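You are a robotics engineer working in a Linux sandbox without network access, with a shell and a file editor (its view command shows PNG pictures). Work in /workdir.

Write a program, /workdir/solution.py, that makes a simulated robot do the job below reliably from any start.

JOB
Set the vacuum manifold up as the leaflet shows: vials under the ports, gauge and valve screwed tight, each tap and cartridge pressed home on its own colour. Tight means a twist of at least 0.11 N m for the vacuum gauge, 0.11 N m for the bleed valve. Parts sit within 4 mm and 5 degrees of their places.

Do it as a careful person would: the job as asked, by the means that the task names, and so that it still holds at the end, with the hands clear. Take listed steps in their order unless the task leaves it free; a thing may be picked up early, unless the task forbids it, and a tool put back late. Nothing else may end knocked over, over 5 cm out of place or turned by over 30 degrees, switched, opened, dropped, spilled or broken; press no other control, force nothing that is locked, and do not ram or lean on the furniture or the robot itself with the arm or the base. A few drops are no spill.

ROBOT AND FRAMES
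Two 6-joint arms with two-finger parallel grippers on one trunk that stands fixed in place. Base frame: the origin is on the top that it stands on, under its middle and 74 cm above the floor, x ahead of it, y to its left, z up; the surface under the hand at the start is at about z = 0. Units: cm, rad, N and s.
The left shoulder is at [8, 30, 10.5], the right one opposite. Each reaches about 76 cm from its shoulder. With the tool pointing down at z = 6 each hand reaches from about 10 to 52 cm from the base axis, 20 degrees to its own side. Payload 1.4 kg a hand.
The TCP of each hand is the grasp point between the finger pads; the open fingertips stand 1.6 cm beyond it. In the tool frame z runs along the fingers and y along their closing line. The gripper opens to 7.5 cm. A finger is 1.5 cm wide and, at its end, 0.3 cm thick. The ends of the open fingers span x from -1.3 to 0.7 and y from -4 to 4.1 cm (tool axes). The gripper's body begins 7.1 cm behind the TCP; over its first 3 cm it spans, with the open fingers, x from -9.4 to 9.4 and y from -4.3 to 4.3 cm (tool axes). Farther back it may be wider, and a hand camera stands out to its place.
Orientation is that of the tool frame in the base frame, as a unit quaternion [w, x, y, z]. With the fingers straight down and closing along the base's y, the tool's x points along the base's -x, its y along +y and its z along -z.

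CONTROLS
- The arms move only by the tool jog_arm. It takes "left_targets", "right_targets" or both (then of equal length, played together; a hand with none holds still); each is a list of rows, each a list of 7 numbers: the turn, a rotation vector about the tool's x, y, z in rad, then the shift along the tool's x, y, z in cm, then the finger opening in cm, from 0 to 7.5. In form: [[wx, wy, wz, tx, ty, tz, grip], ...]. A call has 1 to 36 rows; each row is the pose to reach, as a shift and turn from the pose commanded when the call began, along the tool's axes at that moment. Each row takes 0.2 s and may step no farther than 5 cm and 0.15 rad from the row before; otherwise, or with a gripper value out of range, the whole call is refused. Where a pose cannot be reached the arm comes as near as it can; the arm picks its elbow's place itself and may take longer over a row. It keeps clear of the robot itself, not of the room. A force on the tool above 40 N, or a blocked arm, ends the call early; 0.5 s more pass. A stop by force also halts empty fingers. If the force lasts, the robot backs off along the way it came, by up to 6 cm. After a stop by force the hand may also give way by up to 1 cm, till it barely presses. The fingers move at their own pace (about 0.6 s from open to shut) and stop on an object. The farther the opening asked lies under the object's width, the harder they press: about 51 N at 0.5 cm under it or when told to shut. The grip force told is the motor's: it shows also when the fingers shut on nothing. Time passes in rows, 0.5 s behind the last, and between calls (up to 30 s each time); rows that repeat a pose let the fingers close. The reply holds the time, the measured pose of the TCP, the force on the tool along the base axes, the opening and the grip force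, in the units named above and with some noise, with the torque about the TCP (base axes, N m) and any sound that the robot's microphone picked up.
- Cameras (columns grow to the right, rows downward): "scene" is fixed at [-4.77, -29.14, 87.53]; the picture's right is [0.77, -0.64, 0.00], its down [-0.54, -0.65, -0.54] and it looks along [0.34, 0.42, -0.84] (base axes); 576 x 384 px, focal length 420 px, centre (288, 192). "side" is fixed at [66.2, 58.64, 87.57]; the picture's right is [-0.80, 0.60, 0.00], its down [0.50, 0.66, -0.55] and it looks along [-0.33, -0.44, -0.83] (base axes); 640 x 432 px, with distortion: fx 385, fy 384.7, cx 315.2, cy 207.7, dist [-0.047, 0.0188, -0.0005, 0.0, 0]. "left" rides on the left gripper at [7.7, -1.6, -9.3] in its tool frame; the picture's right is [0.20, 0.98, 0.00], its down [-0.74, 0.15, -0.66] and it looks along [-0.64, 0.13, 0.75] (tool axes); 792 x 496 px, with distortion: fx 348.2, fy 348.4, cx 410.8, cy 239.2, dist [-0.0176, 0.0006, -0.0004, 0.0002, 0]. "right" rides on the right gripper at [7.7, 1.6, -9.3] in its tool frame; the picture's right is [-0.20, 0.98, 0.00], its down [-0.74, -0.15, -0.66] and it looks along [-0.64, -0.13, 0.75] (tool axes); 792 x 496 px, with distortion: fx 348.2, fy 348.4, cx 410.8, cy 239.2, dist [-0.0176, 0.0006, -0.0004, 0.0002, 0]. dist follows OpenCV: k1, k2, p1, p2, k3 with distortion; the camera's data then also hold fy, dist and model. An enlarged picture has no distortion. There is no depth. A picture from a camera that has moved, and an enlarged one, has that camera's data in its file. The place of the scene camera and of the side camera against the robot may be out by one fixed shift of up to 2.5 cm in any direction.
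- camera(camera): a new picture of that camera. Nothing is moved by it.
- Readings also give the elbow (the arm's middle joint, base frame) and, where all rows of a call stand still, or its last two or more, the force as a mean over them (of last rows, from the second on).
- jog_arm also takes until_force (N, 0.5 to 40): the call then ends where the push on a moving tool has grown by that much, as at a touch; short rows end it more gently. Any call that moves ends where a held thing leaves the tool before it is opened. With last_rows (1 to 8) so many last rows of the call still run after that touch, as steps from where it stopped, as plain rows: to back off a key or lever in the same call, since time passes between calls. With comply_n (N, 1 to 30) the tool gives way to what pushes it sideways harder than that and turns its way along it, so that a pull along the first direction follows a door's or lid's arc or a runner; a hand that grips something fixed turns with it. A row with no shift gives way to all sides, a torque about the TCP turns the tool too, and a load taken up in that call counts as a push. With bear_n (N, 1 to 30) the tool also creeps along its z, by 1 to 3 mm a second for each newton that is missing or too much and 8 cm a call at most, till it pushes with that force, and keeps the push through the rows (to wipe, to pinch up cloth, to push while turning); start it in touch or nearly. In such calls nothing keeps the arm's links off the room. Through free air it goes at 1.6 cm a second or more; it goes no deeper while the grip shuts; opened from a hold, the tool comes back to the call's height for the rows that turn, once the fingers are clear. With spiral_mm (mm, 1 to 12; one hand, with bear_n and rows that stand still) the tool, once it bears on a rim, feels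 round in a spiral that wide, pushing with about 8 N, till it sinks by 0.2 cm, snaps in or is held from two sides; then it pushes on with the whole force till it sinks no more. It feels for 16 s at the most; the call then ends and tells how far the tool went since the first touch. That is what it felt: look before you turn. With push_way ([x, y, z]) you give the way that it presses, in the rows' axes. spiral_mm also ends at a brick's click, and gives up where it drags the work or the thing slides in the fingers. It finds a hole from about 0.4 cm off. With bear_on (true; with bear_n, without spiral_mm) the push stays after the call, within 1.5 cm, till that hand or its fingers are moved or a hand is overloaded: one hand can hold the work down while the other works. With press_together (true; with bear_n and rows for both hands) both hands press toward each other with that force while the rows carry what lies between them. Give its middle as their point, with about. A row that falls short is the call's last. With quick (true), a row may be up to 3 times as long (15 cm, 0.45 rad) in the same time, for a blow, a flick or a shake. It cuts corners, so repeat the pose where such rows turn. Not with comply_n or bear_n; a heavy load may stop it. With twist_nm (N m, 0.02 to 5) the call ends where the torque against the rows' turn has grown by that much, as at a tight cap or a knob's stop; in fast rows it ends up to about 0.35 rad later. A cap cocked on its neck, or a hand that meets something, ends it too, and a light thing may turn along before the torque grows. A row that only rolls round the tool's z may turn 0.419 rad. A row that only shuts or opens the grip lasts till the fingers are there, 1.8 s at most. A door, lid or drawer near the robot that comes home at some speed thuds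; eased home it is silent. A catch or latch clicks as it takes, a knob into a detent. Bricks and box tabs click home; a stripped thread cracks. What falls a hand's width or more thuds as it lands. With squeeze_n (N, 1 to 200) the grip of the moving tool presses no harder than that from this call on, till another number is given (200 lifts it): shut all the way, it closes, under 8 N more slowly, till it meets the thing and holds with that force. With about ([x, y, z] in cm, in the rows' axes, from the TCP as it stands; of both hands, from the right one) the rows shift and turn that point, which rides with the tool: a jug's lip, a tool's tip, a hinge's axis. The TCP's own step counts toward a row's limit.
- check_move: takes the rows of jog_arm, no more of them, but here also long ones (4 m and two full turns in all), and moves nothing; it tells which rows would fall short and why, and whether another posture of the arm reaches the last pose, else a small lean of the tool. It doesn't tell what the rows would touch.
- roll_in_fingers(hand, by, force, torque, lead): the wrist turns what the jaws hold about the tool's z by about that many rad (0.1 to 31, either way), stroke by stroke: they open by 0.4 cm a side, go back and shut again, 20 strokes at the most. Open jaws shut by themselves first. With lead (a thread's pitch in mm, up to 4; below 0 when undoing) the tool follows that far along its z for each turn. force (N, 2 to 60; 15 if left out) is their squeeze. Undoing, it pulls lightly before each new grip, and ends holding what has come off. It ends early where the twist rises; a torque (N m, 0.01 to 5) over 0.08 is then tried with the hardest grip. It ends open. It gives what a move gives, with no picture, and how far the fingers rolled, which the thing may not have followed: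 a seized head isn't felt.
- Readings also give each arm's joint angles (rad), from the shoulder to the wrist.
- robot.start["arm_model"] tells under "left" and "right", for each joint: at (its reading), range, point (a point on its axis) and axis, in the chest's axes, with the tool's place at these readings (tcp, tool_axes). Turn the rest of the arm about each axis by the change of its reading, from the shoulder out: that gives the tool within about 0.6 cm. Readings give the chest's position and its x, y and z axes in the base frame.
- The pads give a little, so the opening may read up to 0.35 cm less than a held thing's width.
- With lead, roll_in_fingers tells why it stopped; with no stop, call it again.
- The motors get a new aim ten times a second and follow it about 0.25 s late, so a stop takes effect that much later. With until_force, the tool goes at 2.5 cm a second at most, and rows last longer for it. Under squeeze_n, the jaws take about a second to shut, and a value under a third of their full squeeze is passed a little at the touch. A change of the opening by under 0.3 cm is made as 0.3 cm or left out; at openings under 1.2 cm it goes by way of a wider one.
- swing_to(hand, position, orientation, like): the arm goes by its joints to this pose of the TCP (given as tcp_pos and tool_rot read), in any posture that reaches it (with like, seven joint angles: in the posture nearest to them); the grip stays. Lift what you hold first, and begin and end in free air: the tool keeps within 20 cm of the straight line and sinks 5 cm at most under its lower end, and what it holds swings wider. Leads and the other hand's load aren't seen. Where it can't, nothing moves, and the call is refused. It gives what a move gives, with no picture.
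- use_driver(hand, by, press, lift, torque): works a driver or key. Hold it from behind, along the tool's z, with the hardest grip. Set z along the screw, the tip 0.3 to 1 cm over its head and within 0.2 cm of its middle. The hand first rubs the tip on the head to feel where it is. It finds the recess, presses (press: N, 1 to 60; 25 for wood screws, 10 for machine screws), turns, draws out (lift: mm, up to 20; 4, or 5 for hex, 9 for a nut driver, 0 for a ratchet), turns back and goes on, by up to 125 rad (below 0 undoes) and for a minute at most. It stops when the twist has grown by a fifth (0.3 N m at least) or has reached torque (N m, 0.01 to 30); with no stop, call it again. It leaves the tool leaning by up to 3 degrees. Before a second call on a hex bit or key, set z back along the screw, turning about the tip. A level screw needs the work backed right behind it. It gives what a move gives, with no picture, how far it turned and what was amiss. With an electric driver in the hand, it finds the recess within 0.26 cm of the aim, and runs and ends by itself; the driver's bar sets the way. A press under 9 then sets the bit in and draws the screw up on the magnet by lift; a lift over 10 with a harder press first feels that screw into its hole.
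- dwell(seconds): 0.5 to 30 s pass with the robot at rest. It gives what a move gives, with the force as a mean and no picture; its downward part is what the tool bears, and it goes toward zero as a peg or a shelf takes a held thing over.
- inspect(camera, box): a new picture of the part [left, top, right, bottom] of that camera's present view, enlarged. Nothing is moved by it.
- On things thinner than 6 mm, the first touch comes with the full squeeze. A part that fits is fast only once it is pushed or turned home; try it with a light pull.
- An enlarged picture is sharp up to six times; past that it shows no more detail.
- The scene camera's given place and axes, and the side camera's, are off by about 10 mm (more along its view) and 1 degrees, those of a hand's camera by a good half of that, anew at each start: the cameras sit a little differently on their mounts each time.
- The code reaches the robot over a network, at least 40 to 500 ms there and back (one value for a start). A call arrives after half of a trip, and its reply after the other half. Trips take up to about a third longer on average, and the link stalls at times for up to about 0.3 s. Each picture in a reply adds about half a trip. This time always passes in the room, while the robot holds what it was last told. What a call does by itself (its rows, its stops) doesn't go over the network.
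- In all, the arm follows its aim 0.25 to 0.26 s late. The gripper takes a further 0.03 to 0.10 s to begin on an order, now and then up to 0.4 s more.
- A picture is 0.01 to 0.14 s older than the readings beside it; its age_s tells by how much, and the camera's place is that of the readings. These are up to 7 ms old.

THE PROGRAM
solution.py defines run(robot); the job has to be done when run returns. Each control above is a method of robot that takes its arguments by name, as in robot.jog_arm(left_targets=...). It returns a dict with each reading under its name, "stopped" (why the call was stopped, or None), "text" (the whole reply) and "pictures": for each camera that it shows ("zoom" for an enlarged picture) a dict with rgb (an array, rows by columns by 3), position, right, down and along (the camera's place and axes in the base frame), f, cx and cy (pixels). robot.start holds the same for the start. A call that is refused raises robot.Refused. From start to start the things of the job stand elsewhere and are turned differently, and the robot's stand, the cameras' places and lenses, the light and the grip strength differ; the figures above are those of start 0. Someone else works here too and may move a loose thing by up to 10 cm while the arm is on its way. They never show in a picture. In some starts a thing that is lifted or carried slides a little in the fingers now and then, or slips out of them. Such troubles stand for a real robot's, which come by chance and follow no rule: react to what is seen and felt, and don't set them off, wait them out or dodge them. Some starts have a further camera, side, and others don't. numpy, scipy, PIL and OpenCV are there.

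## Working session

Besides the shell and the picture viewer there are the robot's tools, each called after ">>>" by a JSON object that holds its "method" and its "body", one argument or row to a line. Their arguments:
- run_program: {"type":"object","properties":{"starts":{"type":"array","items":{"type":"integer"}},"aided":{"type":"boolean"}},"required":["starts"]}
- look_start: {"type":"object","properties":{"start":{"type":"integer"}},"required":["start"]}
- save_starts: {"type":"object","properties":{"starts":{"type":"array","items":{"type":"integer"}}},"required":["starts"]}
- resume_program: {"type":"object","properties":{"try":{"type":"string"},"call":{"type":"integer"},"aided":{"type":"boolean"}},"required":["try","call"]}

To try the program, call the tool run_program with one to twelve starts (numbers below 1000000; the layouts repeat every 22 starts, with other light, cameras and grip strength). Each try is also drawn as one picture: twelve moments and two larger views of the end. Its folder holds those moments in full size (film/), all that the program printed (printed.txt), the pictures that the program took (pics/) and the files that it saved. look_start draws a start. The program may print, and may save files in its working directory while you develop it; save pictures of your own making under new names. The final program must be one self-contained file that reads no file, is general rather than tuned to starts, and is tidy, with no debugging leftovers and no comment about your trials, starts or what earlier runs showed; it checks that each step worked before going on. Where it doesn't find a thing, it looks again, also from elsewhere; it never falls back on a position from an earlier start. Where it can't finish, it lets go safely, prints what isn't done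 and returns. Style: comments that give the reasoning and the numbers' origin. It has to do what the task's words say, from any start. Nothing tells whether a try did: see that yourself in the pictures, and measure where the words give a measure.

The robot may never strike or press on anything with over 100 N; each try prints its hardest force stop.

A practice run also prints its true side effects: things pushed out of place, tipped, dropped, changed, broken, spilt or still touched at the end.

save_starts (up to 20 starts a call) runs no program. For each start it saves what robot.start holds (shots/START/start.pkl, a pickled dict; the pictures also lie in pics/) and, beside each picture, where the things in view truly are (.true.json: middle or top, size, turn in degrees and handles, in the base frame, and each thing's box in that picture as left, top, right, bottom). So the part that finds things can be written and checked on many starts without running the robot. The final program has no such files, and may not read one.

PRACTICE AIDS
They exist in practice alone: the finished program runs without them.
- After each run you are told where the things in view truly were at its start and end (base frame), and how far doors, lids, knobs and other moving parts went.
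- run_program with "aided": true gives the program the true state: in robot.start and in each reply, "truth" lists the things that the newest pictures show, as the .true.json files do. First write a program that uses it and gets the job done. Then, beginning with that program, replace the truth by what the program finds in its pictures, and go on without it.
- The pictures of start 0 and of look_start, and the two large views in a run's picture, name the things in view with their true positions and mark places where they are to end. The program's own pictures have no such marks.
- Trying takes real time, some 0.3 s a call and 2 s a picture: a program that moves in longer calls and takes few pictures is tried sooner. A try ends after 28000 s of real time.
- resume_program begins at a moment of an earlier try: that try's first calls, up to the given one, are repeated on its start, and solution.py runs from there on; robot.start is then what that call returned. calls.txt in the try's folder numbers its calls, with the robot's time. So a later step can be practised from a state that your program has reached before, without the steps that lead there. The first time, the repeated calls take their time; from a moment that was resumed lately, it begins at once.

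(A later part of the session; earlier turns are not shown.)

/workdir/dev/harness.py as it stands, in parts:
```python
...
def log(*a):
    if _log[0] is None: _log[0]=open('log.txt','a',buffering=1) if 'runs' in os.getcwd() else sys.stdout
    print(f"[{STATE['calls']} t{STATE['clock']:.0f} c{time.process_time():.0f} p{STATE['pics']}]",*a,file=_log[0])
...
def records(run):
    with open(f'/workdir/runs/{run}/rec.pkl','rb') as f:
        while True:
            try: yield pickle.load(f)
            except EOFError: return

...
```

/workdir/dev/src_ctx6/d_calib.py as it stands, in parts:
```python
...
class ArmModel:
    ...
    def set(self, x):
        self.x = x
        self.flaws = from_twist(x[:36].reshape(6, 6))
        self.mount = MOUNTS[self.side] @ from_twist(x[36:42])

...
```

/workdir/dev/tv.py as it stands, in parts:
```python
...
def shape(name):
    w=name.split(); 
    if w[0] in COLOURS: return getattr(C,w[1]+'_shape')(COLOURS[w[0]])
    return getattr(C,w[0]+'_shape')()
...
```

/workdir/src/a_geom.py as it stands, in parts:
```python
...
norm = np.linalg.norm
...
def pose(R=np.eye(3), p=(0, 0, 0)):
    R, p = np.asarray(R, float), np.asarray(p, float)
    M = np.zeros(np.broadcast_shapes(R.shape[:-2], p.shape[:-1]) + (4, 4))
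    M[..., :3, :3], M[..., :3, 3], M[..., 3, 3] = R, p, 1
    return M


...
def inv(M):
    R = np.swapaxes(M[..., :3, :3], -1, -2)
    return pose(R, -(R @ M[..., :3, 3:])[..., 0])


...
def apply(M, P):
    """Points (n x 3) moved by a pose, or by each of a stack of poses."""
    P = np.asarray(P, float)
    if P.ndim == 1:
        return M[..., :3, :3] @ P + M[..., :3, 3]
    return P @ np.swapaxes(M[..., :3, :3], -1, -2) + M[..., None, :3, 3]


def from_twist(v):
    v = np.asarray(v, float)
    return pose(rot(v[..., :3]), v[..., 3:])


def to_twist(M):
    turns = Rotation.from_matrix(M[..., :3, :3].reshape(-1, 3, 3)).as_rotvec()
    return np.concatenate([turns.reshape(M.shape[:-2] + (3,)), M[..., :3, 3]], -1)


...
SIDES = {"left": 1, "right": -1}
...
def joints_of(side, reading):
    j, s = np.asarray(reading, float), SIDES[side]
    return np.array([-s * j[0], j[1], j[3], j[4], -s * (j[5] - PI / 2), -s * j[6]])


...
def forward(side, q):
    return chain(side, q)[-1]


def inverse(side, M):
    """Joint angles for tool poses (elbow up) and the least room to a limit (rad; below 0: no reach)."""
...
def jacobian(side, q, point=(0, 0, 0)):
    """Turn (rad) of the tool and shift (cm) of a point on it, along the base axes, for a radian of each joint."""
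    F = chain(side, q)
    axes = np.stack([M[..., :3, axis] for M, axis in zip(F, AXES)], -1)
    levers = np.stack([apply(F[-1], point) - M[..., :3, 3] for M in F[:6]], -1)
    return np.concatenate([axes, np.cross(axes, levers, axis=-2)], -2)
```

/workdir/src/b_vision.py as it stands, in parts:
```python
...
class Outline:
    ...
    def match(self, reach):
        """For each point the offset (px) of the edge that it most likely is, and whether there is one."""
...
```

```bash
cd /workdir; cat src/c_shapes.py; cat dev/harness.py; cat dev/lg.sh
```

```text
from b_vision import *  #dev


# ======================================================================================
# The things of the kit. Sizes are measured in calibrated hand pictures, to about 0.03 cm.
# Each frame has z = 0 at the thing's foot and z up as it is to stand in the end.
# ======================================================================================

def span(half, middle=0.0):
    return middle - half, middle + half


def turned_edges(eye, profile, looks, step):
    """The outline of a turned part. profile: (radius, z) from foot to top; looks: one for each stretch."""
    rows, profile = [], np.array(profile, float)
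    normals = unit(np.diff(profile, axis=0)[:, ::-1] * [1, -1])
    for k, look in enumerate(looks):
        (r0, z0), (r1, z1) = profile[k:k + 2]
        if z1 - z0 > 0.25:
            rows.append(flanks(eye, z0, z1, r0, r1, max(3, round((z1 - z0) / step)), look))
        if k and normals[k - 1, 0] * normals[k, 1] - normals[k - 1, 1] * normals[k, 0] > 0.2:
            # A rim is an outline where one of its two faces is turned to the eye and the other is not.
            rim = circle(0, 0, z0, r0, max(12, round(2 * PI * r0 / step)), look)
            faces = [rim[:, 6:9] * n[0] + EZ * n[1] for n in normals[k - 1:k + 1]]
            a, b = ((f * unit(eye - rim[:, :3])).sum(1) for f in faces)
            rim[:, 6:9] = unit(faces[0] + faces[1])
            rows.append(rim[a * b < 0])
    return np.vstack(rows)


def turned(profile, looks, marks=(), extra=(), step=0.2, faint=1.0):
    """A round part. marks: (z, radius, look above it) of lines painted round it."""
    solids = [cone(z0, z1, r0, r1) for (r0, z0), (r1, z1) in zip(profile, profile[1:]) if z1 > z0]
    rings = [circle(0, 0, z, r, 24, look) for z, r, look in marks]
    for ring in rings:
        ring[:, 6:9] = -EZ
    return Shape(solids, [*rings, *extra], lambda eye: turned_edges(eye, profile, looks, step), faint)


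def box_outline(eye, x, y, z, n, look=ANY):
    """Those edges of a box where a face that is turned to the eye meets one that is not."""
    rows, ends = [], np.array([x, y, z], float)
    for k in range(3):
        i, j = (k + 1) % 3, (k + 2) % 3
        for s, t in ((0, 0), (0, 1), (1, 0), (1, 1)):
            if ((eye[i] > ends[i, s]) == s) != ((eye[j] > ends[j, t]) == t):
                a, out = np.zeros((2, 3)), np.zeros(3)
                a[:, k], a[:, i], a[:, j], out[[i, j]] = ends[k] + [0.08, -0.08], ends[i, s], ends[j, t], [s - .5, t - .5]
                rows.append(line(*a, n, out, look))
    return np.vstack([NO_EDGES, *rows])


def tap_shape(colour):
    """The lever points along x."""
    body = turned([(0, 0), (0.17, 0), (0.19, 0.78), (0.55, 0.78), (0.6, 0.86), (0.6, 2.42), (0.54, 2.42), (0.54, 3.58),
                   (0, 3.58)], [colour] * 8, step=0.15)
    lever = (0.55, 1.28), span(0.18), (1.07, 2.2)
    return Shape(body.solids + [box(*lever)], [], lambda eye: np.vstack([body.curved(eye), box_outline(eye, *lever, 6)]))


def cartridge_shape(colour):
    profile = [(0, 0), (0.18, 0), (0.21, 0.75), (0.455, 0.75), (0.8, 1.07), (0.8, 3.79), (0.8, 7.22), (1.045, 7.22),
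               (1.045, 7.4), (0, 7.4)]
    return turned(profile, [ANY] * 5 + [colour] * 4, [(3.79, 0.8, colour)])


def vial_shape():
    """Glass, with a white band under its mouth."""
    dim = DARK + 0.2 * GLASS
    return turned([(0, 0), (0.6, 0), (0.8, 0.27), (0.8, 5.4), (0.8, 6.63), (0.8, 7.5), (0, 7.5)],
                  [dim, dim, dim, ANY, dim, dim], [(5.4, 0.8, -dim), (6.63, 0.8, dim)], step=0.15, faint=0.6)


def valve_shape():
    return turned([(0, 0), (0.42, 0), (0.42, 0.6), (0.78, 0.6), (0.78, 1.5), (1.32, 1.5), (1.32, 3.17), (0, 3.17)],
                  [BRASS] * 7, extra=[circle(0, 0, 3.17, 0.27, 12, DARK)])


def gauge_shape():
    profile = [(0, 0), (0.425, 0), (0.425, 0.6), (0.8, 0.6), (0.8, 1.5), (1.6, 1.5), (2.085, 1.67), (2.085, 3.15),
               (1.96, 3.3), (0, 3.3)]
    return turned(profile, [BRASS] * 4 + [DARK] * 5, extra=[circle(0, 0, 3.3, 1.87, 40, LIGHT)], step=0.25)


def handle(x, y, z):
    """The flat grip of the rack or the cover: its solid and its edges."""
    posts = [line([a, b, z[0] + 0.3], [a, b, z[1] - 0.3], 4, unit([a, b - np.mean(y), 0])) for a in x for b in y]
    return box(x, y, z), np.vstack([rectangle(x, y, z[1], 8, 2), *posts])


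PORTS = [np.array([3.8 * k, -2.42]) for k in range(-2, 3)]     # in the cover, and the holes under them in the rack
SCREWED_IN = 0.44       # of a thread of 0.6 cm, when it is tight
BOSSES = {"gauge": np.array([-7.2, 3.18]), "valve": np.array([7.2, 3.18])}
COVER_UNDER, COVER_TOP, PORT_TOP, BOSS_TOP = 2.0, 3.2, 4.05, 4.1
RACK_FLOOR, VIAL_SEAT, RACK_TOP = 0.25, 0.43, 4.6


def cover_shape():
    x, y = span(11.22), span(5.72)
    grip, edges = handle(span(2.48), span(0.55, 1.8), (COVER_TOP, 6.15))
    solids = [box(x, y, (COVER_UNDER, COVER_TOP)), grip]
    edges = [edges, rectangle(x, y, COVER_TOP, 26, 13), rectangle(x, y, COVER_UNDER, 16, 8)]
    for port, colour in zip(PORTS, COLOURS.values()):
        solids.append(cone(COVER_TOP, PORT_TOP, 0.7, x=port[0], y=port[1]))
        edges += [circle(*port, COVER_TOP, 1.36, 28, colour), circle(*port, PORT_TOP, 0.17, 8, DARK),
                  circle(*port, PORT_TOP, 0.71, 12, LIGHT)]
    for boss in BOSSES.values():
        solids.append(cone(COVER_TOP, BOSS_TOP, 1, x=boss[0], y=boss[1]))
        edges += [circle(*boss, BOSS_TOP, 0.99, 20), circle(*boss, COVER_TOP, 0.99, 20, BRASS),
                  circle(*boss, BOSS_TOP, 0.575, 12, DARK)]
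    return Shape(solids, edges)


def rack_shape():
    x, y = span(10.36), span(4.87)
    grip, edges = handle(span(2.02), span(0.55, 1.28), (RACK_TOP, 8.77))
    edges = [edges, rectangle(x, y, RACK_TOP, 26, 13), rectangle(x, y, 1.25, 12, 6, LIGHT),
             rectangle(x, y, RACK_FLOOR, 12, 6, LIGHT)] + [circle(*hole, RACK_TOP, 0.82, 20, DARK) for hole in PORTS]
    return Shape([box(x, y, (z - 0.2, z)) for z in (RACK_TOP, 1.25, RACK_FLOOR)] + [grip], edges)


TANK_HALF, TANK_TOP, TANK_WALL, TANK_FLOOR = (11.22, 5.72), 10.0, 0.7, 0.7


def tank_shape(glass=True):
    """The hose barb points along x and the label is on the side toward -y. These two alone tell its ends apart."""
    a, b = TANK_HALF
    to_barb = frame(EX, EZ, [a, 2.5, 2.9])
    barb = [(0, 0), (0.78, 0), (0.78, 0.5), (0.4, 0.5), (0.4, 2.6), (0, 2.6)]

    def outline(eye):
        # Of the glass only the outline is sure: within it all is a little darker and greener.
        rows, look = [], DARK + 0.3 * GLASS
        for k, (half, other) in enumerate(((a, b), (b, a))):
            for s in (-1, 1):
                out, along = s * np.eye(3)[k], np.eye(3)[1 - k] * (other - 1)
                for z, up in ((TANK_TOP - 0.1, 1), (0.05, -1)):
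                    if (eye @ out > half) != ((eye[2] - z) * up > 0):
                        middle = out * (half - 0.05) + z * EZ
                        rows.append(line(middle - along, middle + along, 60 if k else 30, out + up * EZ, look))
        for s, t in ((1, 1), (1, -1), (-1, 1), (-1, -1)):
            sides = flanks(eye, 0.7, TANK_TOP - 0.7, 0.6, 0.6, 24, look, s * (a - 0.6), t * (b - 0.6))
            rows.append(sides[(sides[:, 6] * s > 0) & (sides[:, 7] * t > 0)])
        hose = turned_edges(apply(inv(to_barb), eye), barb, [ANY] * 5, 0.25)
        return np.vstack(rows * glass + [moved_edges(to_barb, hose)])

    label = moved_edges(frame(-EY, EX, [0, -b, 1.97]), rectangle(span(5.52), span(0.72), 0, 24, 5, corner=0.1))
    walls = [box(span(TANK_WALL / 2, s * (a - TANK_WALL / 2)), span(b), (0, TANK_TOP)) for s in (-1, 1)]
    walls += [box(span(a), span(TANK_WALL / 2, s * (b - TANK_WALL / 2)), (0, TANK_TOP)) for s in (-1, 1)]
    return Shape(walls + [cone(0, 2.6, 0.78).moved(to_barb)], [label], outline, faint=0.35, clear=True)


def leaflet_shape():
    """A card of 42 x 30 cm on a stand. It faces along -x and leans back by 30 degrees."""
    card = turn(EY, 0.52) @ frame(-EX, -EY)
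    solids = [box(span(21.2), (0, 30.4), (-0.5, 0)).moved(card), box((6, 20), span(21.2), (0, 9))]
    return Shape(solids, [moved_edges(card, rectangle(span(21.18), (0.2, 30.4), 0, 40, 30, LIGHT))], clear=True)


# The grey holder blocks are screwed to the bench: x, y, half length, height, holes' pitch, radius and number.
HOLDERS = [(0, 0, 11.01, 3.0, 4.2, 0.805, 5), (9, 0, 11.01, 3.0, 4.2, 0.765, 5),
           (-9, 0, 11.01, 1.5, 4.2, 0.165, 5), (6.5, 27.02, 7.01, 1.5, 8.0, 0.5, 2)]
HOLDER_HOLES = np.array([[x, y + pitch * (k - (n - 1) / 2), height, r]
                         for x, y, _, height, pitch, r, n in HOLDERS for k in range(n)])


def holders_shape():
    solids, edges = [], [circle(*hole, 20 if hole[3] > 0.4 else 8, DARK) for hole in HOLDER_HOLES]
    for x, y, half, height, *_ in HOLDERS:
        solids.append(box(span(2.01, x), span(half, y), (0, height)))
        edges += [rectangle(span(2.01, x), span(half, y), height, 4, 14),
                  rectangle(span(2.01, x), span(half, y), 0, 3, 8, DARK)]
    return Shape(solids, edges)


def walls_shape():
    """The bench stands in a corner of the room. In the holders' frame, as they are screwed to the bench."""
    return Shape([box((-70, 60), (-45, -35.3), (0, 120)), box((34, 50), (-45, 120), (0, 120))])


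def unseen_shape():
    """Till all is found, the hands keep off all that may be there: the tank is 10 cm high, the leaflet 26."""
    return Shape([box((12, 90), (-90, 90), (0, 12)), box((53, 90), (-90, 90), (0, 28))])


# The hand, in the tool's frame. Its tips touch the bench 1.27 cm beyond the TCP that is read.
TIP = 1.27


def fingers_shape(opening):
    """The fingers' outline as the hand's own camera sees it when they are open."""
    edges = []
    for s in (-1, 1):
        pad = np.array([[-0.54, 0, 1.07], [-1.31, -0.02, 0.12], [-2.46, 0.04, -1.13], [-3.66, 0.12, -2.53],
                        [-4.86, 0.23, -3.63]])
        back = np.array([[0.74, 0.24, 0.97], [0.74, 0.47, -0.33], [0.74, 0.69, -1.53], [0.74, 1.665, -3.83],
                         [0.74, 2.42, -5.63]])
        end = np.array([[0.44, 0, TIP], [-0.16, 0, TIP], [0.64, 0.08, TIP], [0.64, 0.2, TIP]])
        pad, back, end = ((P + [0, opening / 2, 0]) * [1, s, 1] for P in (pad, back, end))
        edges += [line(a, b, 7, -s * EY, DARK) for a, b in zip(pad, pad[1:])]
        edges += [line(a, b, 7, s * EY, DARK) for a, b in zip(back, back[1:])]
        edges += [line(*end[:2], 5, -s * EY, DARK), line(*end[2:], 6, EZ, DARK)]
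    return Shape([], edges)
import sys,os,time,pickle,glob,traceback
sys.path[:0]=['/workdir/src','/workdir/dev']
import numpy as np,cv2
np.set_printoptions(precision=2,suppress=True,linewidth=190)
import b_vision
_log=[None]; STATE=dict(clock=0,calls=0,pics=0,until=2500)
def log(*a):
    if _log[0] is None: _log[0]=open('log.txt','a',buffering=1) if 'runs' in os.getcwd() else sys.stdout
    print(f"[{STATE['calls']} t{STATE['clock']:.0f} c{time.process_time():.0f} p{STATE['pics']}]",*a,file=_log[0])
class Tap:
    def __init__(s,r): s.r=r; s.start=r.start; s.Refused=r.Refused; s.rec=[]
    def __getattr__(s,n):
        def call(**k):
            STATE['calls']+=1; o=getattr(s.r,n)(**k); STATE['clock']=o.get('clock',STATE['clock'])
            if o.get('text') and any(w in o['text'] for w in('leant','sound','heard','click','thud','crack','short by')): log('SAID',said(None,o))
            for p in o.get('pictures',{}).values(): STATE['pics']+=1; p['id']=(os.getcwd(),STATE['pics'])
            if 'runs' in os.getcwd():
                with open('rec.pkl','ab') as f: pickle.dump((STATE['calls'],n,k,{a:b for a,b in o.items() if a not in('pictures','truth')},STATE.get('tag'),{x:a.aim for x,a in STATE.get('arms',{}).items()}),f)
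            if o.get('stopped'): log('STOPPED',n,o['stopped'])
            if 'truth' in o: STATE['truth']=o['truth']
            return o
        return call
_init=b_vision.Picture.__init__
def init(s,data,*a): _init(s,data,*a); s.id=data.get('id')
b_vision.Picture.__init__=init
def getstate(s):
    d=dict(s.__dict__)
    if d.get('id'): d.pop('rgb',None)
    for k in('evidence','depth'): d.pop(k,None)
    return d
def getattr_(s,n):
    if n=='rgb':
        f=sorted((x for x in glob.glob(f'{s.id[0]}/pics/*.png') if not x.split('/')[-1].startswith('000')),key=lambda x:int(x.split('/')[-1].split('_')[0])); s.rgb=cv2.imread(f[s.id[1]-1])[...,::-1].copy(); return s.rgb
    raise AttributeError(n)
b_vision.Picture.__getstate__=getstate; b_vision.Picture.__getattr__=getattr_
class P(pickle.Pickler):
    def persistent_id(s,o):
        if isinstance(o,Tap): return 'robot'
        if isinstance(o,b_vision.Shape): return 'shape'
def save(job,name):
    with open(name+'.pkl','wb') as f: P(f).dump(job)
def restore(path,robot=None,shape=None):
    class U(pickle.Unpickler):
        def persistent_load(s,i): return robot if i=='robot' else None
    job=U(open(path,'rb')).load()
    import c_shapes as C
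    for t in job.world.things.values():
        f=getattr(C,t.kind+'_shape',None)
        if f: t.shape=f(C.COLOURS[t.colour]) if t.colour else f(); t.pose=t.pose; t.__dict__.pop('balls',None)
    return job

def trace(tag,picture,*items):
    if 'runs' in os.getcwd():
        with open('trace.pkl','ab') as f: pickle.dump((STATE['calls'],tag,picture.__getstate__()|dict(robot=None),[(t.name,M) for t,M in items]),f)
def truth(name):
    for t in STATE.get('truth',()):
        if all(w in t.get('name','') for w in name.split() if not w.isdigit()): yield {k:v for k,v in t.items() if k not in('box','size','handles')}
def tw(v): return np.r_[np.degrees(v[:3]).round(1),v[3:].round(2)]
def said(arm,reply=None):
    import re
    return re.sub(r'\b(left|right)_[a-z_ ]+: *(\[[^\]]*\]|[-\d.]+)|chest \w+: *\[.*\]|clock: [\d.]+|\s+',' ',re.sub(r'\w+ joints allow a turn.*?\]','',(reply or arm.reply).get('text',''))).replace('  ','').strip()

def records(run):
    with open(f'/workdir/runs/{run}/rec.pkl','rb') as f:
        while True:
            try: yield pickle.load(f)
            except EOFError: return

def revive(path,robot):
    import m_job as J
    S=restore(path,robot); old=S.arms
    S.world.arms=S.arms={side:J.Arm(robot,a.model) for side,a in old.items()}
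    for side,a in S.arms.items():
        o=old[side]; a.grip,a.load,a.way,a.q=o.grip,o.load,o.way,a.read-J.PLAY*o.way
        if hasattr(o,'lag'): a.lag,a.lag_doubt,a.aim,a.adrift=o.lag,o.lag_doubt,o.aim,o.adrift
        else: a.aim,a.adrift=o.aim,o.adrift
        if a.load is not None: a.load.holder=a
        a.parked=getattr(o,'parked',a.parked)
    for t in S.world.things.values(): t.misses=getattr(t,'misses',0); t.presses=getattr(t,'presses',0); t.regrips=getattr(t,'regrips',0); t.last_seen=getattr(t,'last_seen',None)
    STATE['pics']=len(robot.start.get('pictures',{})); S.make_places(); STATE['calls']=int(path.split('/s')[-1][:-4])
    return S
#!/bin/bash
# lg.sh RUN first last : compact log between two call numbers
python3 - "$@" <<'P'
import sys,re
run,a,b=sys.argv[1],int(sys.argv[2]),int(sys.argv[3]); n=0; full=len(sys.argv)>4
txt=open(f'/workdir/runs/{run}/log.txt').read().replace('\n        offset',' offset')
for l in txt.splitlines():
    m=re.match(r'\[(\d+) ',l)
    if m: n=int(m[1])
    if a<=n<=b and ' paint ' not in l:
        l=re.sub(r' c\d+ p\d+\]',']',l); l=re.sub(r' +',' ',l).replace('[ ','[').replace(' ]',']')
        if not full: l=re.sub(r' grip \[.*cam \[[^]]*\]| doubt.*|; the commanded pose.*','',l)
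        print(l[:240 if full else 170])
P
```

```bash
cd /workdir; sed -n 268,319p src/i_find.py; grep -n "def \|^class " src/b_vision.py src/d_calib.py; sed -n '/^def slide/,$p' src/b_vision.py; sed -n '/def weight/,/^$/p;/def solve/,/^$/p' src/d_calib.py | head -60
```

```text
    # Where only a part of it fits, the cloud may have misled. It may also lean on something, with one end down.
    for slopes, enough in (([kind.rests[0, 0]], 0.68), ([-0.9, -0.6, -0.3, 0.3, 0.6, 0.9], SURE)):
        if 0.22 < best.score < enough and thing.kind not in BOSSES:
            headings = np.arctan2(best.pose[1, 2], best.pose[0, 2]) + np.add.outer([0, PI], [-0.2, 0, 0.2]).ravel()
            guesses = swept(thing, middle_of(thing, best.pose), headings, slopes, pictures, screens)
            best = max(best, judged(guesses, len(slopes) == 1), key=lambda r: r.score)
    return None if best.pose is None else best


def find_parts(world, views, parts, low, high):
    """Give a pose to each of these parts that the views show within a box. Returns the places that need a closer look."""
    P = lattice(low, high, 0.7)
    clouds = fused(views, P, paint_at)
    known = [t for t in world.things.values() if t.holder is None and t.kind != "unseen"]

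    def is_free(point, room):
        # The leaflet and the cover have the parts' colours printed on them.
        return all(s.gap(point) > (max(room, 1.2) if t.kind in ("leaflet", "cover") and 2 < point[2] < 11 else room)
                   for t in known for s in t.solids) and all(s.gap(point) > room for s in world.fixed)

    def assign(least):
        for result, alike in sorted(candidates, key=lambda c: -c[0].score):
            free = [t for t in alike if t.pose is None]
            if free and result.score > least and is_free(middle_of(free[0], result.pose), 0.3):
                free[0].pose, free[0].score = result.pose, result.score
                known.append(free[0])

    candidates, hints = [], {}
    for kind, paint in sorted({(t.kind, t.colour or KINDS[t.kind].paint) for t in parts}):
        alike = [t for t in parts if t.kind == kind and t.colour in (None, paint)]
        blur = {"vial": [0.6, 0.6, 2], "gauge": 1.5}.get(kind, 0.6)
        field = ndimage.gaussian_filter(clouds[..., PAINTS.index(paint)], blur)
        seeds = [P[tuple(k)] for k in peaks(field, 0.14, 2 + (kind == "vial"))]
        if kind == "gauge":     # from above, little of it is dark: its dial's rim shows it better
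            dials = level_guesses(views, low, high, circle(0, 0, 3.3, 1.87, 40), 0.25, yaws=[0])
            seeds = [M[:3, 3] + 2.4 * EZ for M in dials] + seeds
        seeds = [seed for seed in seeds if is_free(seed, 0.8 if kind == "gauge" else 0)
                 or kind == "vial" and is_free(seed * [1, 1, 0] + 5 * EZ, 0.5)]
        good, hints[alike[0]] = [], seeds[:1 + len(alike)]
        for seed in seeds[:(6 if kind == "gauge" else 3) + 2 * len(alike)]:
            if len(good) < len(alike) and all(norm((seed - done)[:2]) > 1.5 for done in good):
                result = fit_seed(alike[0], views, seed, world)
                if result is not None and is_free(middle_of(alike[0], result.pose), 0.3):
                    candidates.append((result, alike))
                    middle = middle_of(alike[0], result.pose)
                    good += [middle] * bool(result.score > 0.62 and all(norm(middle - done) > 1 for done in good))
        if kind == "cartridge":     # these come first, as a tap would fit their coloured halves too
            assign(0.45)
    assign(0.38)
    return ([middle_of(t) for t in parts if t.pose is not None and t.score < SURE] +
            [seed for t, seeds in hints.items() for seed in seeds if is_free(seed, 0.5)
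             and any(u.pose is None and (u.kind, u.colour) == (t.kind, t.colour) for u in parts)])
src/b_vision.py:14:def tint(rgb):
src/b_vision.py:24:class Picture:
src/b_vision.py:27:    def __init__(self, data, balance=None):
src/b_vision.py:37:    def grey_balance(self):
src/b_vision.py:45:    def image(self):
src/b_vision.py:48:    def at(self, uv):
src/b_vision.py:51:    def pixels(self, P):
src/b_vision.py:61:    def project(self, P):
src/b_vision.py:64:    def inside(self, uv, border=3):
src/b_vision.py:67:    def rays(self, uv):
src/b_vision.py:72:    def on_level(self, uv, z):
src/b_vision.py:78:def channels(picture):
src/b_vision.py:87:def sample(image, uv):
src/b_vision.py:93:class Solid:
src/b_vision.py:96:    def __init__(self, M, half, planes, is_round):
src/b_vision.py:103:    def moved(self, M):
src/b_vision.py:106:    def gap(self, P):
src/b_vision.py:114:    def entry(self, P, eye, skin):
src/b_vision.py:122:def box(x, y, z):
src/b_vision.py:128:def cone(z0, z1, r0, r1=None, x=0.0, y=0.0):
src/b_vision.py:136:def rod(a, b, radius):
src/b_vision.py:140:def free_sight(solids, P, eye, skin=0.03):
src/b_vision.py:154:def hidden(solids, P, eye, skin=0.03):
src/b_vision.py:162:def edge_rows(P, tangent, out, look):
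src/b_vision.py:166:def moved_edges(M, rows):
src/b_vision.py:170:def line(a, b, n, out=EZ, look=ANY):
src/b_vision.py:175:def circle(x, y, z, r, n, look=ANY):
src/b_vision.py:181:def rectangle(x, y, z, nx, ny, look=ANY, corner=0.3):
src/b_vision.py:189:def flanks(eye, z0, z1, r0, r1, n, look=ANY, x=0.0, y=0.0):
src/b_vision.py:202:class Shape:
src/b_vision.py:206:    def __init__(self, solids, edges=(), curved=None, faint=1.0, clear=False):
src/b_vision.py:210:    def seen_from(self, eye):
src/b_vision.py:214:    def placed(self, M):
src/b_vision.py:218:class Outline:
src/b_vision.py:221:    def __init__(self, picture, shape, M, screens=()):
src/b_vision.py:234:    def place(self, M):
src/b_vision.py:242:    def contrast(self, reach, step=0.5):
src/b_vision.py:255:    def match(self, reach):
src/b_vision.py:265:    def support(self, moves, slack, count):
src/b_vision.py:273:    def jacobian(self, M):
src/b_vision.py:282:class Fit:
src/b_vision.py:285:    def __init__(self, M, info, seen, score):
src/b_vision.py:289:def fit(shape, M, pictures, prior, reaches, screens=lambda picture: (), mean=None):
src/b_vision.py:318:def narrowing(first, last):
src/b_vision.py:323:def slide(shape, M, picture, reach, screens=(), keep=1):
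src/d_calib.py:15:def flaw_prior():
src/d_calib.py:25:class ArmModel:
src/d_calib.py:30:    def __init__(self, side):
src/d_calib.py:34:    def set(self, x):
src/d_calib.py:40:    def weight(q):
src/d_calib.py:45:    def frames(self, q):
src/d_calib.py:50:    def tool(self, q):
src/d_calib.py:53:    def camera(self, q):
src/d_calib.py:56:    def solve(self, M, rounds=3):
src/d_calib.py:63:    def camera_jacobian(self, q):
src/d_calib.py:73:class Mark:
src/d_calib.py:76:    def __init__(self, M):
src/d_calib.py:79:    def prior(self):
src/d_calib.py:83:class Survey:
src/d_calib.py:89:    def __init__(self):
src/d_calib.py:97:    def add(self, picture, mark, result):
src/d_calib.py:107:    def add_fingers(self, picture, result):
src/d_calib.py:110:    def columns(self, side):
src/d_calib.py:113:    def solve(self, rounds=2):
src/d_calib.py:118:            def take(columns, J, W, error):
src/d_calib.py:150:    def doubt(self, side, q, M, mark=None):
src/d_calib.py:162:    def update(self, picture):
def slide(shape, M, picture, reach, screens=(), keep=1):
    """Poses that show the shape slid across the picture (by up to reach cm) onto the best matches."""
    o = Outline(picture, shape, M, screens)
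    if len(o.points) < 8:
        return [M]
    reach *= o.scale
    step = max(1.5, reach / 14)
    grid = np.arange(-reach, reach + 0.1, step)
    moves = np.stack(np.meshgrid(grid, grid), -1).reshape(-1, 2)
    merit = o.support(moves, step, 150)
    out = []
    for _ in range(keep):
        best = moves[merit.argmax()]
        merit[norm(moves - best, axis=1) < 3 * step] = -1
        out.append(shift(picture.pose[:3, :2] @ best / o.scale) @ M)
    return out
    def weight(q):
        """The lever of the hand's weight about shoulder, elbow and wrist, as a share of its largest."""
        lean = np.sin(np.cumsum(q[..., 1:4], -1)) * [UPPER, FORE, 15]
        return np.cumsum(lean[..., ::-1], -1)[..., ::-1] / [66, 40, 15]

    def solve(self, M, rounds=3):
        """Joint readings at which the tool truly is at M, and the room to the limits."""
        q, room = inverse(self.side, M)
        for _ in range(rounds):
            q, room = inverse(self.side, forward(self.side, q) @ inv(self.tool(q)) @ M)
        return q, room

    def solve(self, rounds=2):
        n = 2 * self.size
        for _ in range(rounds):
            H, g = np.zeros((n + 6 * len(self.marks),) * 2), np.zeros(n + 6 * len(self.marks))
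```

```bash
cd /workdir/dev; cat > r7.py <<'E'
from harness import *
from a_geom import *
for n in (33,38,39,40,41,42,43):
    run=f'014_start{n}'; cmd={}
    for c,name,k,o,tag,aims in records(run):
        if name=='swing_to':
            cmd[k['hand']]=pose(Rotation.from_quat(np.roll(k['orientation'],-1)).as_matrix(),k['position'])
        if name=='jog_arm':
            for s in SIDES:
                if s+'_targets' in k and s in cmd:
                    rows=np.array(k[s+'_targets'])[:,:6]; all_=cmd[s]@from_twist(rows); cmd[s]=all_[-1]
                    read=joints_of(s,o[s+'_joint angles']); aim=inverse(s,cmd[s])[0]
                    d=to_twist(inv(forward(s,read))@cmd[s])
                    if norm(d[3:])>7 : print(n,c,s[0],'wind',(aim-read).round(2),'cm',norm(d[3:]).round(1),'rad',norm(d[:3]).round(2),'F',o[s+'_wrist_force'][2],len(rows),(o['stopped'] or '')[:40],o.get('heard') or '')
E
python r7.py | awk 'NR%1==0' | cut -c1-150 | head -70
```

```text
33 571 r wind [-0.    0.09  0.04  0.02  0.23 -0.01] cm 9.4 rad 0.28 F 13.1 4  
33 572 r wind [-0.    0.12  0.05  0.03  0.33 -0.01] cm 12.7 rad 0.38 F 20.4 4  
33 594 l wind [-0.01  0.05  0.1   0.19  0.   -0.  ] cm 7.5 rad 0.33 F 21.9 3  
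33 597 l wind [ 0.01  0.04  0.11  0.18 -0.    0.03] cm 7.5 rad 0.32 F 25.4 3  
33 615 l wind [-0.01  0.05  0.11  0.18 -0.06 -0.02] cm 7.5 rad 0.34 F 25.8 4  
33 618 l wind [ 0.02  0.05  0.12  0.17 -0.05  0.02] cm 7.4 rad 0.33 F 28.9 3  
33 640 l wind [-0.02  0.05  0.12  0.17  0.02 -0.01] cm 7.6 rad 0.34 F 28.9 4  
33 643 l wind [0.02 0.05 0.12 0.17 0.02 0.03] cm 7.8 rad 0.35 F 31.4 3  
33 671 l wind [-0.    0.04  0.12  0.15  0.28 -0.01] cm 9.2 rad 0.41 F 29.6 4  
33 672 l wind [-0.01  0.07  0.1   0.12  0.29  0.  ] cm 8.6 rad 0.41 F 29.1 3  
33 673 l wind [0.03 0.06 0.11 0.14 0.28 0.03] cm 8.9 rad 0.42 F 31.3 4  
33 674 l wind [ 0.01  0.04  0.13  0.17  0.27 -0.01] cm 9.6 rad 0.43 F 31.4 3  
33 702 r wind [-0.    0.09  0.07  0.21  0.07  0.01] cm 10.3 rad 0.38 F 15.6 4  
33 703 r wind [-0.    0.12  0.1   0.27  0.1   0.01] cm 13.6 rad 0.5 F 20.9 3  
33 746 l wind [-0.01  0.06  0.11  0.19 -0.   -0.02] cm 8.0 rad 0.36 F 26.4 4  
33 747 l wind [-0.01  0.08  0.09  0.17  0.01 -0.02] cm 7.2 rad 0.34 F 23.7 3  
33 748 l wind [ 0.01  0.08  0.09  0.16 -0.    0.01] cm 7.1 rad 0.34 F 24.9 3  
33 749 l wind [ 0.02  0.06  0.12  0.18 -0.    0.01] cm 8.2 rad 0.36 F 29.8 3  
33 765 l wind [-0.    0.04  0.09  0.2  -0.02 -0.01] cm 7.8 rad 0.33 F 20.8 3  
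33 766 l wind [-0.    0.06  0.14  0.34 -0.   -0.01] cm 12.7 rad 0.55 F 31.0 4  
33 767 l wind [-0.01  0.09  0.12  0.32  0.01 -0.02] cm 11.8 rad 0.54 F 27.3 3  
33 768 l wind [ 0.01  0.09  0.12  0.32 -0.01  0.01] cm 11.7 rad 0.54 F 27.5 4  
33 769 l wind [ 0.01  0.04  0.17  0.32 -0.01  0.01] cm 12.9 rad 0.53 F 33.6 4  
33 790 l wind [-0.01  0.06  0.12  0.18 -0.04 -0.02] cm 8.1 rad 0.36 F 29.0 4  snap
33 791 l wind [-0.    0.09  0.1   0.16 -0.02 -0.01] cm 7.4 rad 0.35 F 26.6 3  
33 792 l wind [ 0.02  0.09  0.11  0.15 -0.03  0.02] cm 7.1 rad 0.34 F 27.2 3  
33 793 l wind [ 0.01  0.06  0.13  0.18 -0.04  0.01] cm 8.2 rad 0.37 F 31.9 3  
33 840 r wind [-0.    0.09  0.05  0.11  0.05 -0.  ] cm 7.3 rad 0.26 F 16.6 4  
33 841 r wind [ 0.    0.13  0.06  0.16  0.06 -0.  ] cm 9.7 rad 0.36 F 21.1 3  
33 842 r wind [0.01 0.17 0.13 0.25 0.09 0.01] cm 14.5 rad 0.56 F 30.8 4  
33 843 r wind [-0.    0.2   0.16  0.27  0.07 -0.  ] cm 17.0 rad 0.63 F 0.4 4 stopped in row 4 (right hand): the arm w 
33 845 r wind [-0.01  0.2   0.11  0.24  0.07 -0.01] cm 14.6 rad 0.55 F 2.1 9 stopped in row 9 (right hand): the arm w 
33 847 r wind [0.   0.18 0.1  0.21 0.08 0.  ] cm 12.9 rad 0.5 F 22.6 7  
33 867 l wind [0.04 0.05 0.13 0.21 0.1  0.03] cm 9.4 rad 0.42 F 30.4 4  
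33 868 l wind [0.04 0.07 0.12 0.18 0.12 0.02] cm 8.5 rad 0.39 F 26.1 3  
33 869 l wind [0.06 0.06 0.13 0.18 0.1  0.05] cm 8.9 rad 0.4 F 30.6 4  
33 870 l wind [0.05 0.05 0.14 0.22 0.09 0.05] cm 10.0 rad 0.44 F 31.3 3  
33 924 l wind [0.03 0.05 0.13 0.15 0.26 0.  ] cm 9.6 rad 0.42 F 30.7 4  
33 925 l wind [0.03 0.06 0.12 0.12 0.28 0.02] cm 9.1 rad 0.42 F 27.5 3  
33 926 l wind [0.07 0.05 0.12 0.14 0.28 0.04] cm 9.4 rad 0.43 F 30.1 3  
33 927 l wind [0.05 0.04 0.14 0.17 0.26 0.01] cm 10.2 rad 0.44 F 32.0 3  
33 948 r wind [-0.    0.09  0.07  0.12  0.01 -0.  ] cm 8.0 rad 0.28 F 17.2 3  
33 949 r wind [-0.01  0.12  0.09  0.17  0.02 -0.01] cm 10.3 rad 0.37 F 21.7 3  
33 950 r wind [ 0.    0.19  0.15  0.3   0.05 -0.01] cm 16.7 rad 0.64 F 1.2 5 stopped in row 5 (right hand): the arm w 
33 952 r wind [-0.01  0.18  0.12  0.29  0.03 -0.01] cm 15.3 rad 0.59 F 28.0 7  snap
33 953 r wind [-0.02  0.22  0.13  0.29  0.03 -0.01] cm 17.0 rad 0.64 F 0.9 3 stopped in row 3 (right hand): the arm w 
33 955 r wind [ 0.    0.2   0.12  0.25  0.05 -0.  ] cm 14.8 rad 0.57 F 0.8 9 stopped in row 9 (right hand): the arm w 
33 974 r wind [ 0.01  0.09  0.06  0.19  0.08 -0.01] cm 9.7 rad 0.35 F 13.8 4  
33 975 r wind [ 0.    0.11  0.1   0.25  0.09 -0.01] cm 12.9 rad 0.46 F 19.6 4  
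33 976 r wind [ 0.02  0.18  0.16  0.43  0.13 -0.01] cm 20.9 rad 0.79 F 1.8 5 stopped in row 5 (right hand): the arm w snap
33 978 r wind [-0.01  0.19  0.16  0.43  0.1  -0.01] cm 20.6 rad 0.78 F 1.7 10 stopped in row 10 (right hand): the arm  
33 980 r wind [-0.01  0.2   0.13  0.41  0.11 -0.01] cm 19.3 rad 0.74 F 2.7 10 stopped in row 10 (right hand): the arm  
33 982 r wind [ 0.01  0.19  0.14  0.39  0.13 -0.  ] cm 18.9 rad 0.73 F 0.4 10 stopped in row 10 (right hand): the arm  
33 1000 r wind [-0.01  0.08  0.05  0.1   0.11  0.  ] cm 7.3 rad 0.26 F 10.5 4  
33 1001 r wind [-0.01  0.11  0.07  0.13  0.16  0.  ] cm 9.7 rad 0.35 F 20.1 3  
33 1002 r wind [-0.    0.16  0.11  0.23  0.27  0.01] cm 15.0 rad 0.58 F 29.4 4  
33 1003 r wind [-0.02  0.17  0.13  0.22  0.25  0.  ] cm 16.1 rad 0.59 F 32.7 4  
33 1004 r wind [-0.02  0.24  0.05  0.27  0.27 -0.01] cm 16.9 rad 0.62 F 7.5 4 stopped in row 3 (right hand): the arm w 
33 1006 r wind [0.   0.16 0.1  0.17 0.27 0.  ] cm 13.5 rad 0.51 F 24.7 9  
33 1090 r wind [-0.    0.1   0.05  0.13  0.13 -0.  ] cm 9.8 rad 0.31 F 13.3 3  
33 1091 r wind [-0.    0.13  0.07  0.18  0.2  -0.  ] cm 13.1 rad 0.43 F 20.1 4  
38 855 r wind [ 0.04  0.15  0.08 -0.12  0.19 -0.1 ] cm 10.8 rad 0.2 F 27.0 28  
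38 856 r wind [ 0.04  0.13  0.07 -0.07  0.16 -0.07] cm 9.5 rad 0.19 F -0.8 2 stopped in row 2 (right hand): the force 
38 857 r wind [ 0.04  0.13  0.07 -0.07  0.16 -0.07] cm 9.6 rad 0.19 F 3.1 2  
39 654 r wind [ 0.01  0.07  0.04  0.01  0.28 -0.  ] cm 8.7 rad 0.31 F 14.8 4  
39 655 r wind [ 0.    0.1   0.06  0.01  0.38 -0.  ] cm 11.5 rad 0.41 F 20.4 4  
39 700 l wind [-0.01  0.04  0.06 -0.01  0.31 -0.01] cm 7.1 rad 0.32 F 19.9 4  
39 746 l wind [ 0.01  0.07  0.1   0.19 -0.01  0.01] cm 8.2 rad 0.36 F 25.7 4  
39 747 l wind [-0.    0.09  0.09  0.18 -0.02  0.  ] cm 7.7 rad 0.36 F 24.5 3  
39 748 l wind [ 0.01  0.09  0.1   0.15 -0.02  0.02] cm 7.2 rad 0.33 F 23.8 3  
```

```bash
cd /workdir/dev; cat > r8.py <<'E'
from harness import *
from a_geom import *
for n in (33,38,39,40,41,42,43):
    run=f'014_start{n}'; cmd={}; rows_=[]
    for c,name,k,o,tag,aims in records(run):
        if name=='swing_to':
            cmd[k['hand']]=pose(Rotation.from_quat(np.roll(k['orientation'],-1)).as_matrix(),k['position']); s=k['hand']; txt='swing'
        elif name=='jog_arm':
            for s_ in SIDES:
                if s_+'_targets' in k and s_ in cmd:
                    s=s_; rows=np.array(k[s+'_targets']); cmd[s]=(cmd[s]@from_twist(rows[:,:6]))[-1]; txt=f'{len(rows)}r g{rows[-1,6]:.1f}'
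        else: continue
        if s not in cmd: continue
        read=joints_of(s,o[s+'_joint angles']); aim=inverse(s,cmd[s])[0]
        rows_.append((o.get('heard') or '',f"{n} {c} {s[0]} {txt} dz {cmd[s][2,3]-o[s+'_tcp_pos'][2]:.1f} z {o[s+'_tcp_pos'][2]:.2f} F {np.round(o[s+'_wrist_force'])} op {o[s+'_opening']} {'STOP' if o['stopped'] else ''} {o.get('heard') or ''}"))
    for i,(h,t) in enumerate(rows_):
        if 'pop' in str(h):
            print('\n'.join(r[1] for r in rows_[i-2:i+2])); print()
    print(n,'snaps',sum('snap' in str(h) for h,t in rows_),'pops',sum('pop' in str(h) for h,t in rows_), set(str(h) for h,t in rows_))
E
python r8.py | cut -c1-120 | head -80
```

```text
33 782 l 2r g2.9 dz -0.4 z 15.91 F [-2. -1.  1.] op 2.91  
33 783 l 2r g2.9 dz -0.2 z 15.94 F [-1.  0.  2.] op 2.91  
33 784 l 2r g0.0 dz -0.3 z 16.00 F [-1.  0.  2.] op 1.09  pop
33 787 l 4r g0.0 dz -1.5 z 15.88 F [-2.  4.  6.] op 1.09  

33 812 l 2r g2.9 dz 0.1 z 15.27 F [ 2. -4.  2.] op 2.88  
33 813 l 2r g2.9 dz 0.0 z 15.34 F [ 2. -3.  2.] op 2.88  
33 814 l 2r g0.0 dz -0.1 z 15.46 F [ 3. -4.  3.] op 1.11  pop
33 817 l 3r g0.0 dz -1.1 z 15.28 F [-3.  1.  7.] op 1.11  

33 949 r 3r g0.0 dz -8.5 z 15.22 F [-1.  3. 22.] op 1.08  
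33 950 r 5r g0.0 dz -12.8 z 15.80 F [-1.  1.  1.] op 1.08 STOP 
33 951 r swing dz -0.5 z 15.87 F [-3. -6. -0.] op 1.08  pop
33 952 r 7r g0.0 dz -11.2 z 14.44 F [-1.  1. 28.] op 1.08  snap

33 969 l 21r g2.0 dz -0.5 z 41.10 F [-1.  0.  5.] op 1.99  
33 970 l 8r g2.0 dz -2.0 z 28.76 F [ 3. -2.  2.] op 1.99  
33 973 r 8r g0.0 dz -5.1 z 16.09 F [-1. -4.  6.] op 0.94  pop
33 974 r 4r g0.0 dz -8.1 z 15.89 F [ 0.  0. 14.] op 0.94  

33 1005 r swing dz 0.6 z 16.33 F [-4. -5. -0.] op 0.99  
33 1006 r 9r g0.0 dz -11.5 z 14.90 F [-2. -3. 25.] op 0.99  
33 1007 r 7r g0.0 dz -0.8 z 16.30 F [1. 1. 2.] op 0.99  pop
33 1008 r 2r g2.0 dz -0.9 z 16.40 F [-1. -3. -1.] op 1.99  snap

33 snaps 7 pops 5 {'', 'pop', 'snap'}
38 snaps 0 pops 0 {''}
39 snaps 1 pops 0 {'', 'thud', 'snap'}
40 1172 l 3r g0.0 dz -7.6 z 13.21 F [-5.  3. 27.] op 1.11  
40 1173 l 4r g0.0 dz -8.0 z 13.17 F [ 2. -3. 33.] op 1.11  
40 1174 l 7r g0.0 dz -0.7 z 14.19 F [-4.  5. -0.] op 1.11  pop
40 1175 l 2r g2.0 dz -0.5 z 13.95 F [-2.  3. -2.] op 2.02  snap

40 1192 r 3r g0.0 dz -4.7 z 13.94 F [ 2.  2. 16.] op 1.23  
40 1193 r 3r g0.0 dz -5.8 z 13.62 F [ 0.  2. 20.] op 1.23  
40 1194 r 4r g0.0 dz -8.0 z 12.99 F [ 5.  2. 29.] op 1.25  pop
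40 1195 r 3r g0.0 dz -8.6 z 12.92 F [ 0.  3. 33.] op 1.25  

40 1401 r 12r g0.0 dz -13.8 z 15.70 F [ 2. -1.  2.] op 0.94 STOP 
40 1402 r swing dz -0.0 z 15.94 F [ 0. -2. -1.] op 0.94  
40 1403 r 3r g0.0 dz 0.2 z 15.95 F [ 0. -1. -1.] op 0.94  pop
40 1404 r 2r g2.0 dz 0.2 z 15.95 F [-0. -2.  0.] op 2.04  

40 1450 l 9r g0.0 dz -10.9 z 15.60 F [-1.  1.  2.] op 0.95 STOP 
40 1451 l swing dz -0.0 z 15.69 F [3. 1. 0.] op 0.95  
40 1452 l 3r g0.0 dz 0.0 z 15.70 F [ 2.  2. -0.] op 0.94  pop
40 1453 l 2r g2.0 dz -0.0 z 15.72 F [1. 0. 0.] op 2.04  

40 snaps 4 pops 4 {'', 'pop', 'snap'}
41 snaps 5 pops 0 {'', 'snap'}
42 snaps 0 pops 0 {''}
43 snaps 2 pops 0 {'', 'snap'}
```

```bash
cd /workdir/dev; sed -n 1,48p ../src/d_calib.py; cat > r9.py <<'E'
from harness import *
from a_geom import *
import re
rowsA=[];rowsb=[];tags=[]
for n in (33,39,40,41,43):
    run=f'014_start{n}'; R={c:(k,o) for c,name,k,o,tag,aims in records(run)}
    seq=[]
    for l in open(f'/workdir/runs/{run}/log.txt'):
        m=re.match(r'\[(\d+) .*\]    press (\d+) \[',l)
        if not m: continue
        c,f=int(m[1]),int(m[2]); k,o=R[c]
        s='left' if 'left_targets' in k else 'right'
        if f==8: seq=[]
        if o['stopped'] or f>19: continue
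        q=joints_of(s,o[s+'_joint angles']); T=forward(s,q)
        if f==8: foot=apply(inv(T),T[:3,3]-[0,0,2.7])
        seq.append((q,np.array(o[s+'_wrist_force']),apply(T,foot),f))
        if f==19 and len(seq)==3:
            J=jacobian(s,q,foot)[3:]; d=seq[2][2]-seq[0][2]; dF=np.array([0,0,seq[2][1][2]-seq[0][1][2]])
            tau=-J.T@dF/100
            rowsA.append(J*tau); rowsb.append(d); tags.append((n,c,s,dF[2].round(),tau.round(1)))
A=np.array(rowsA);b=np.array(rowsb)
for name,G in (('two',np.array([[1,1,1,0,0,0],[0,0,0,1,1,1.]]).T),('four',np.eye(6)[:,1:5])):
  for axes in ([2],[0,1,2]):
    M=np.c_[(A@G)[:,axes].reshape(-1,G.shape[1])]; y=b[:,axes].ravel()
    x=np.linalg.lstsq(M,y,rcond=None)[0]; print(name,axes,(x*1000).round(2),'mrad/Nm rms',np.std(y-M@x).round(3),'of',np.sqrt((y**2).mean()).round(3),len(b))
for t,d in list(zip(tags,b))[::3]: print(t,d)
E
python r9.py
```

```text
from c_shapes import *  #dev


# ======================================================================================
# Self-calibration. The readings come from the motors, so the hand is degrees and
# millimetres off them. Every sighting of a thing ties the arm's flaws to that thing's
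# pose; least squares over all sightings gives both.
# ======================================================================================

# The hand cameras as the pictures' data place them on the tool.
MOUNTS = {"left": from_twist([-0.600, -0.488, 1.3035, 7.77, -1.59, -9.345]),
          "right": from_twist([-0.516, -0.631, 1.6895, 7.79, 1.60, -9.24])}


def flaw_prior():
    """Each flaw's mean and spread: a joint's zero is off by degrees, a link hardly at all, and all arms sag alike."""
    sizes = [np.r_[np.radians([0.4, 0.5, 2.0]), 0.5, 0.5, 0.4]]
    sizes += [np.r_[np.radians(np.where(np.arange(3) == axis, 2.5, 0.12)), 0.05, 0.05, 0.05] for axis in AXES[1:]]
    sizes = np.concatenate(sizes + [np.r_[np.radians([0.5] * 3), 0.5, 0.5, 0.8], np.full(3, 0.006)])
    mean = np.zeros(len(sizes))
    mean[[1, 5, 42, 43, 44]] = -0.015, -0.26, 0.012, -0.006, 0.010
    return mean, sizes


class ArmModel:
    """One arm as it really is. x: a twist before each joint, one of the camera, the sag of three joints."""

    MEAN, SPREAD = flaw_prior()

    def __init__(self, side):
        self.side = side
        self.set(self.MEAN)

    def set(self, x):
        self.x = x
        self.flaws = from_twist(x[:36].reshape(6, 6))
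        self.mount = MOUNTS[self.side] @ from_twist(x[36:42])

    @staticmethod
    def weight(q):
        """The lever of the hand's weight about shoulder, elbow and wrist, as a share of its largest."""
        lean = np.sin(np.cumsum(q[..., 1:4], -1)) * [UPPER, FORE, 15]
        return np.cumsum(lean[..., ::-1], -1)[..., ::-1] / [66, 40, 15]

    def frames(self, q):
        q = np.array(q, float)
        q[..., 1:4] += self.x[42:] * self.weight(q)
        return chain(self.side, q, self.flaws)
two [2] [0.92 8.5 ] mrad/Nm rms 0.142 of 0.348 79
two [0, 1, 2] [0.86 9.9 ] mrad/Nm rms 0.118 of 0.258 79
four [2] [-0.28  2.41 13.56  7.43] mrad/Nm rms 0.113 of 0.348 79
four [0, 1, 2] [0.37 1.61 7.79 8.63] mrad/Nm rms 0.116 of 0.258 79
(33, 572, 'right', np.float64(10.0), array([0. , 5.1, 2.8, 0.2, 1.7, 0. ])) [ 0.17 -0.09 -0.46]
(33, 639, 'left', np.float64(9.0), array([0. , 1.5, 2.6, 0.4, 0.1, 0. ])) [-0.37 -0.06 -0.3 ]
(33, 723, 'left', np.float64(13.0), array([ 0. ,  2.5,  3.3,  0.1, -0. ,  0. ])) [-0.17  0.03 -0.12]
(33, 789, 'left', np.float64(14.0), array([ 0. ,  2.8,  4.2,  0.6, -0.2,  0. ])) [-0.31  0.04 -0.31]
(33, 866, 'left', np.float64(14.0), array([0. , 2.6, 4.3, 0.8, 0.4, 0.1])) [-0.41 -0.15 -0.42]
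(33, 949, 'right', np.float64(18.0), array([ 0. ,  8.5,  5.8,  1.4,  0.2, -0. ])) [-0.02 -0.37 -0.47]
(33, 1091, 'right', np.float64(15.0), array([ 0. ,  7.6,  4.9,  1.3,  1.5, -0. ])) [-0.   -0.27 -0.59]
(39, 700, 'left', np.float64(12.0), array([ 0. ,  1.6,  2.7, -0.1,  1.9, -0. ])) [-0.07 -0.19 -0.46]
(39, 778, 'left', np.float64(10.0), array([0. , 2.1, 2.7, 0.3, 0.1, 0. ])) [-0.22 -0.01 -0.16]
(39, 913, 'left', np.float64(9.0), array([0. , 1.8, 2.9, 0.6, 0.6, 0. ])) [-0.31  0.06 -0.59]
(40, 935, 'right', np.float64(12.0), array([ 0. ,  4.6,  3.5,  0.4,  0.1, -0. ])) [ 0.01 -0.2  -0.18]
(40, 1003, 'right', np.float64(16.0), array([ 0. ,  6.1,  4.8,  0.6,  0.6, -0. ])) [-0.12 -0.17 -0.17]
(40, 1076, 'left', np.float64(14.0), array([ 0. ,  4.6,  3.9,  0.5,  0.1, -0. ])) [-0.17  0.11 -0.19]
(40, 1146, 'left', np.float64(16.0), array([ 0. ,  5.3,  4.9,  1. ,  0.4, -0. ])) [-0.23  0.27 -0.35]
(40, 1214, 'left', np.float64(11.0), array([ 0. ,  3.4,  2. , -0.6, -1.8,  0. ])) [ 0.08  0.11 -0.29]
(40, 1292, 'left', np.float64(14.0), array([ 0. ,  4.6,  3.6,  0.2,  0.1, -0. ])) [-0.14 -0.02 -0.09]
(40, 1370, 'left', np.float64(12.0), array([ 0. ,  4.1,  3.9,  0.8, -0.7, -0. ])) [-0.18  0.29 -0.39]
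(41, 676, 'right', np.float64(10.0), array([ 0. ,  1.8,  2.6,  0.2, -1.5,  0. ])) [-0.16  0.01 -0.4 ]
(41, 762, 'right', np.float64(8.0), array([ 0. ,  1.4,  2.4,  0.3, -0. , -0. ])) [-0.23 -0.06 -0.28]
(41, 852, 'right', np.float64(10.0), array([ 0. ,  1.8,  3. ,  0.4, -0.1, -0. ])) [-0.2  -0.03 -0.26]
(41, 958, 'right', np.float64(8.0), array([0. , 1.7, 2.3, 0.4, 0. , 0. ])) [-0.21 -0.15 -0.28]
(41, 1053, 'right', np.float64(5.0), array([ 0. ,  0.5,  1.1, -0.1, -0.9,  0. ])) [ 0.01  0.09 -0.2 ]
(41, 1117, 'right', np.float64(7.0), array([ 0. ,  1.3,  1.9,  0.2, -0.1, -0. ])) [-0.11 -0.12 -0.1 ]
(43, 845, 'right', np.float64(7.0), array([ 0. ,  2.7,  1.9,  0.3, -0. , -0. ])) [-0.07 -0.21 -0.25]
(43, 914, 'right', np.float64(5.0), array([ 0. ,  2.1,  1.5,  0.2,  0. , -0. ])) [-0.11 -0.16 -0.2 ]
(43, 1128, 'left', np.float64(12.0), array([0. , 2.9, 3.2, 0.3, 0.1, 0. ])) [-0.22  0.03 -0.12]
(43, 1194, 'left', np.float64(13.0), array([0. , 3.2, 4. , 0.7, 0.4, 0. ])) [-0.45  0.01 -0.43]
```

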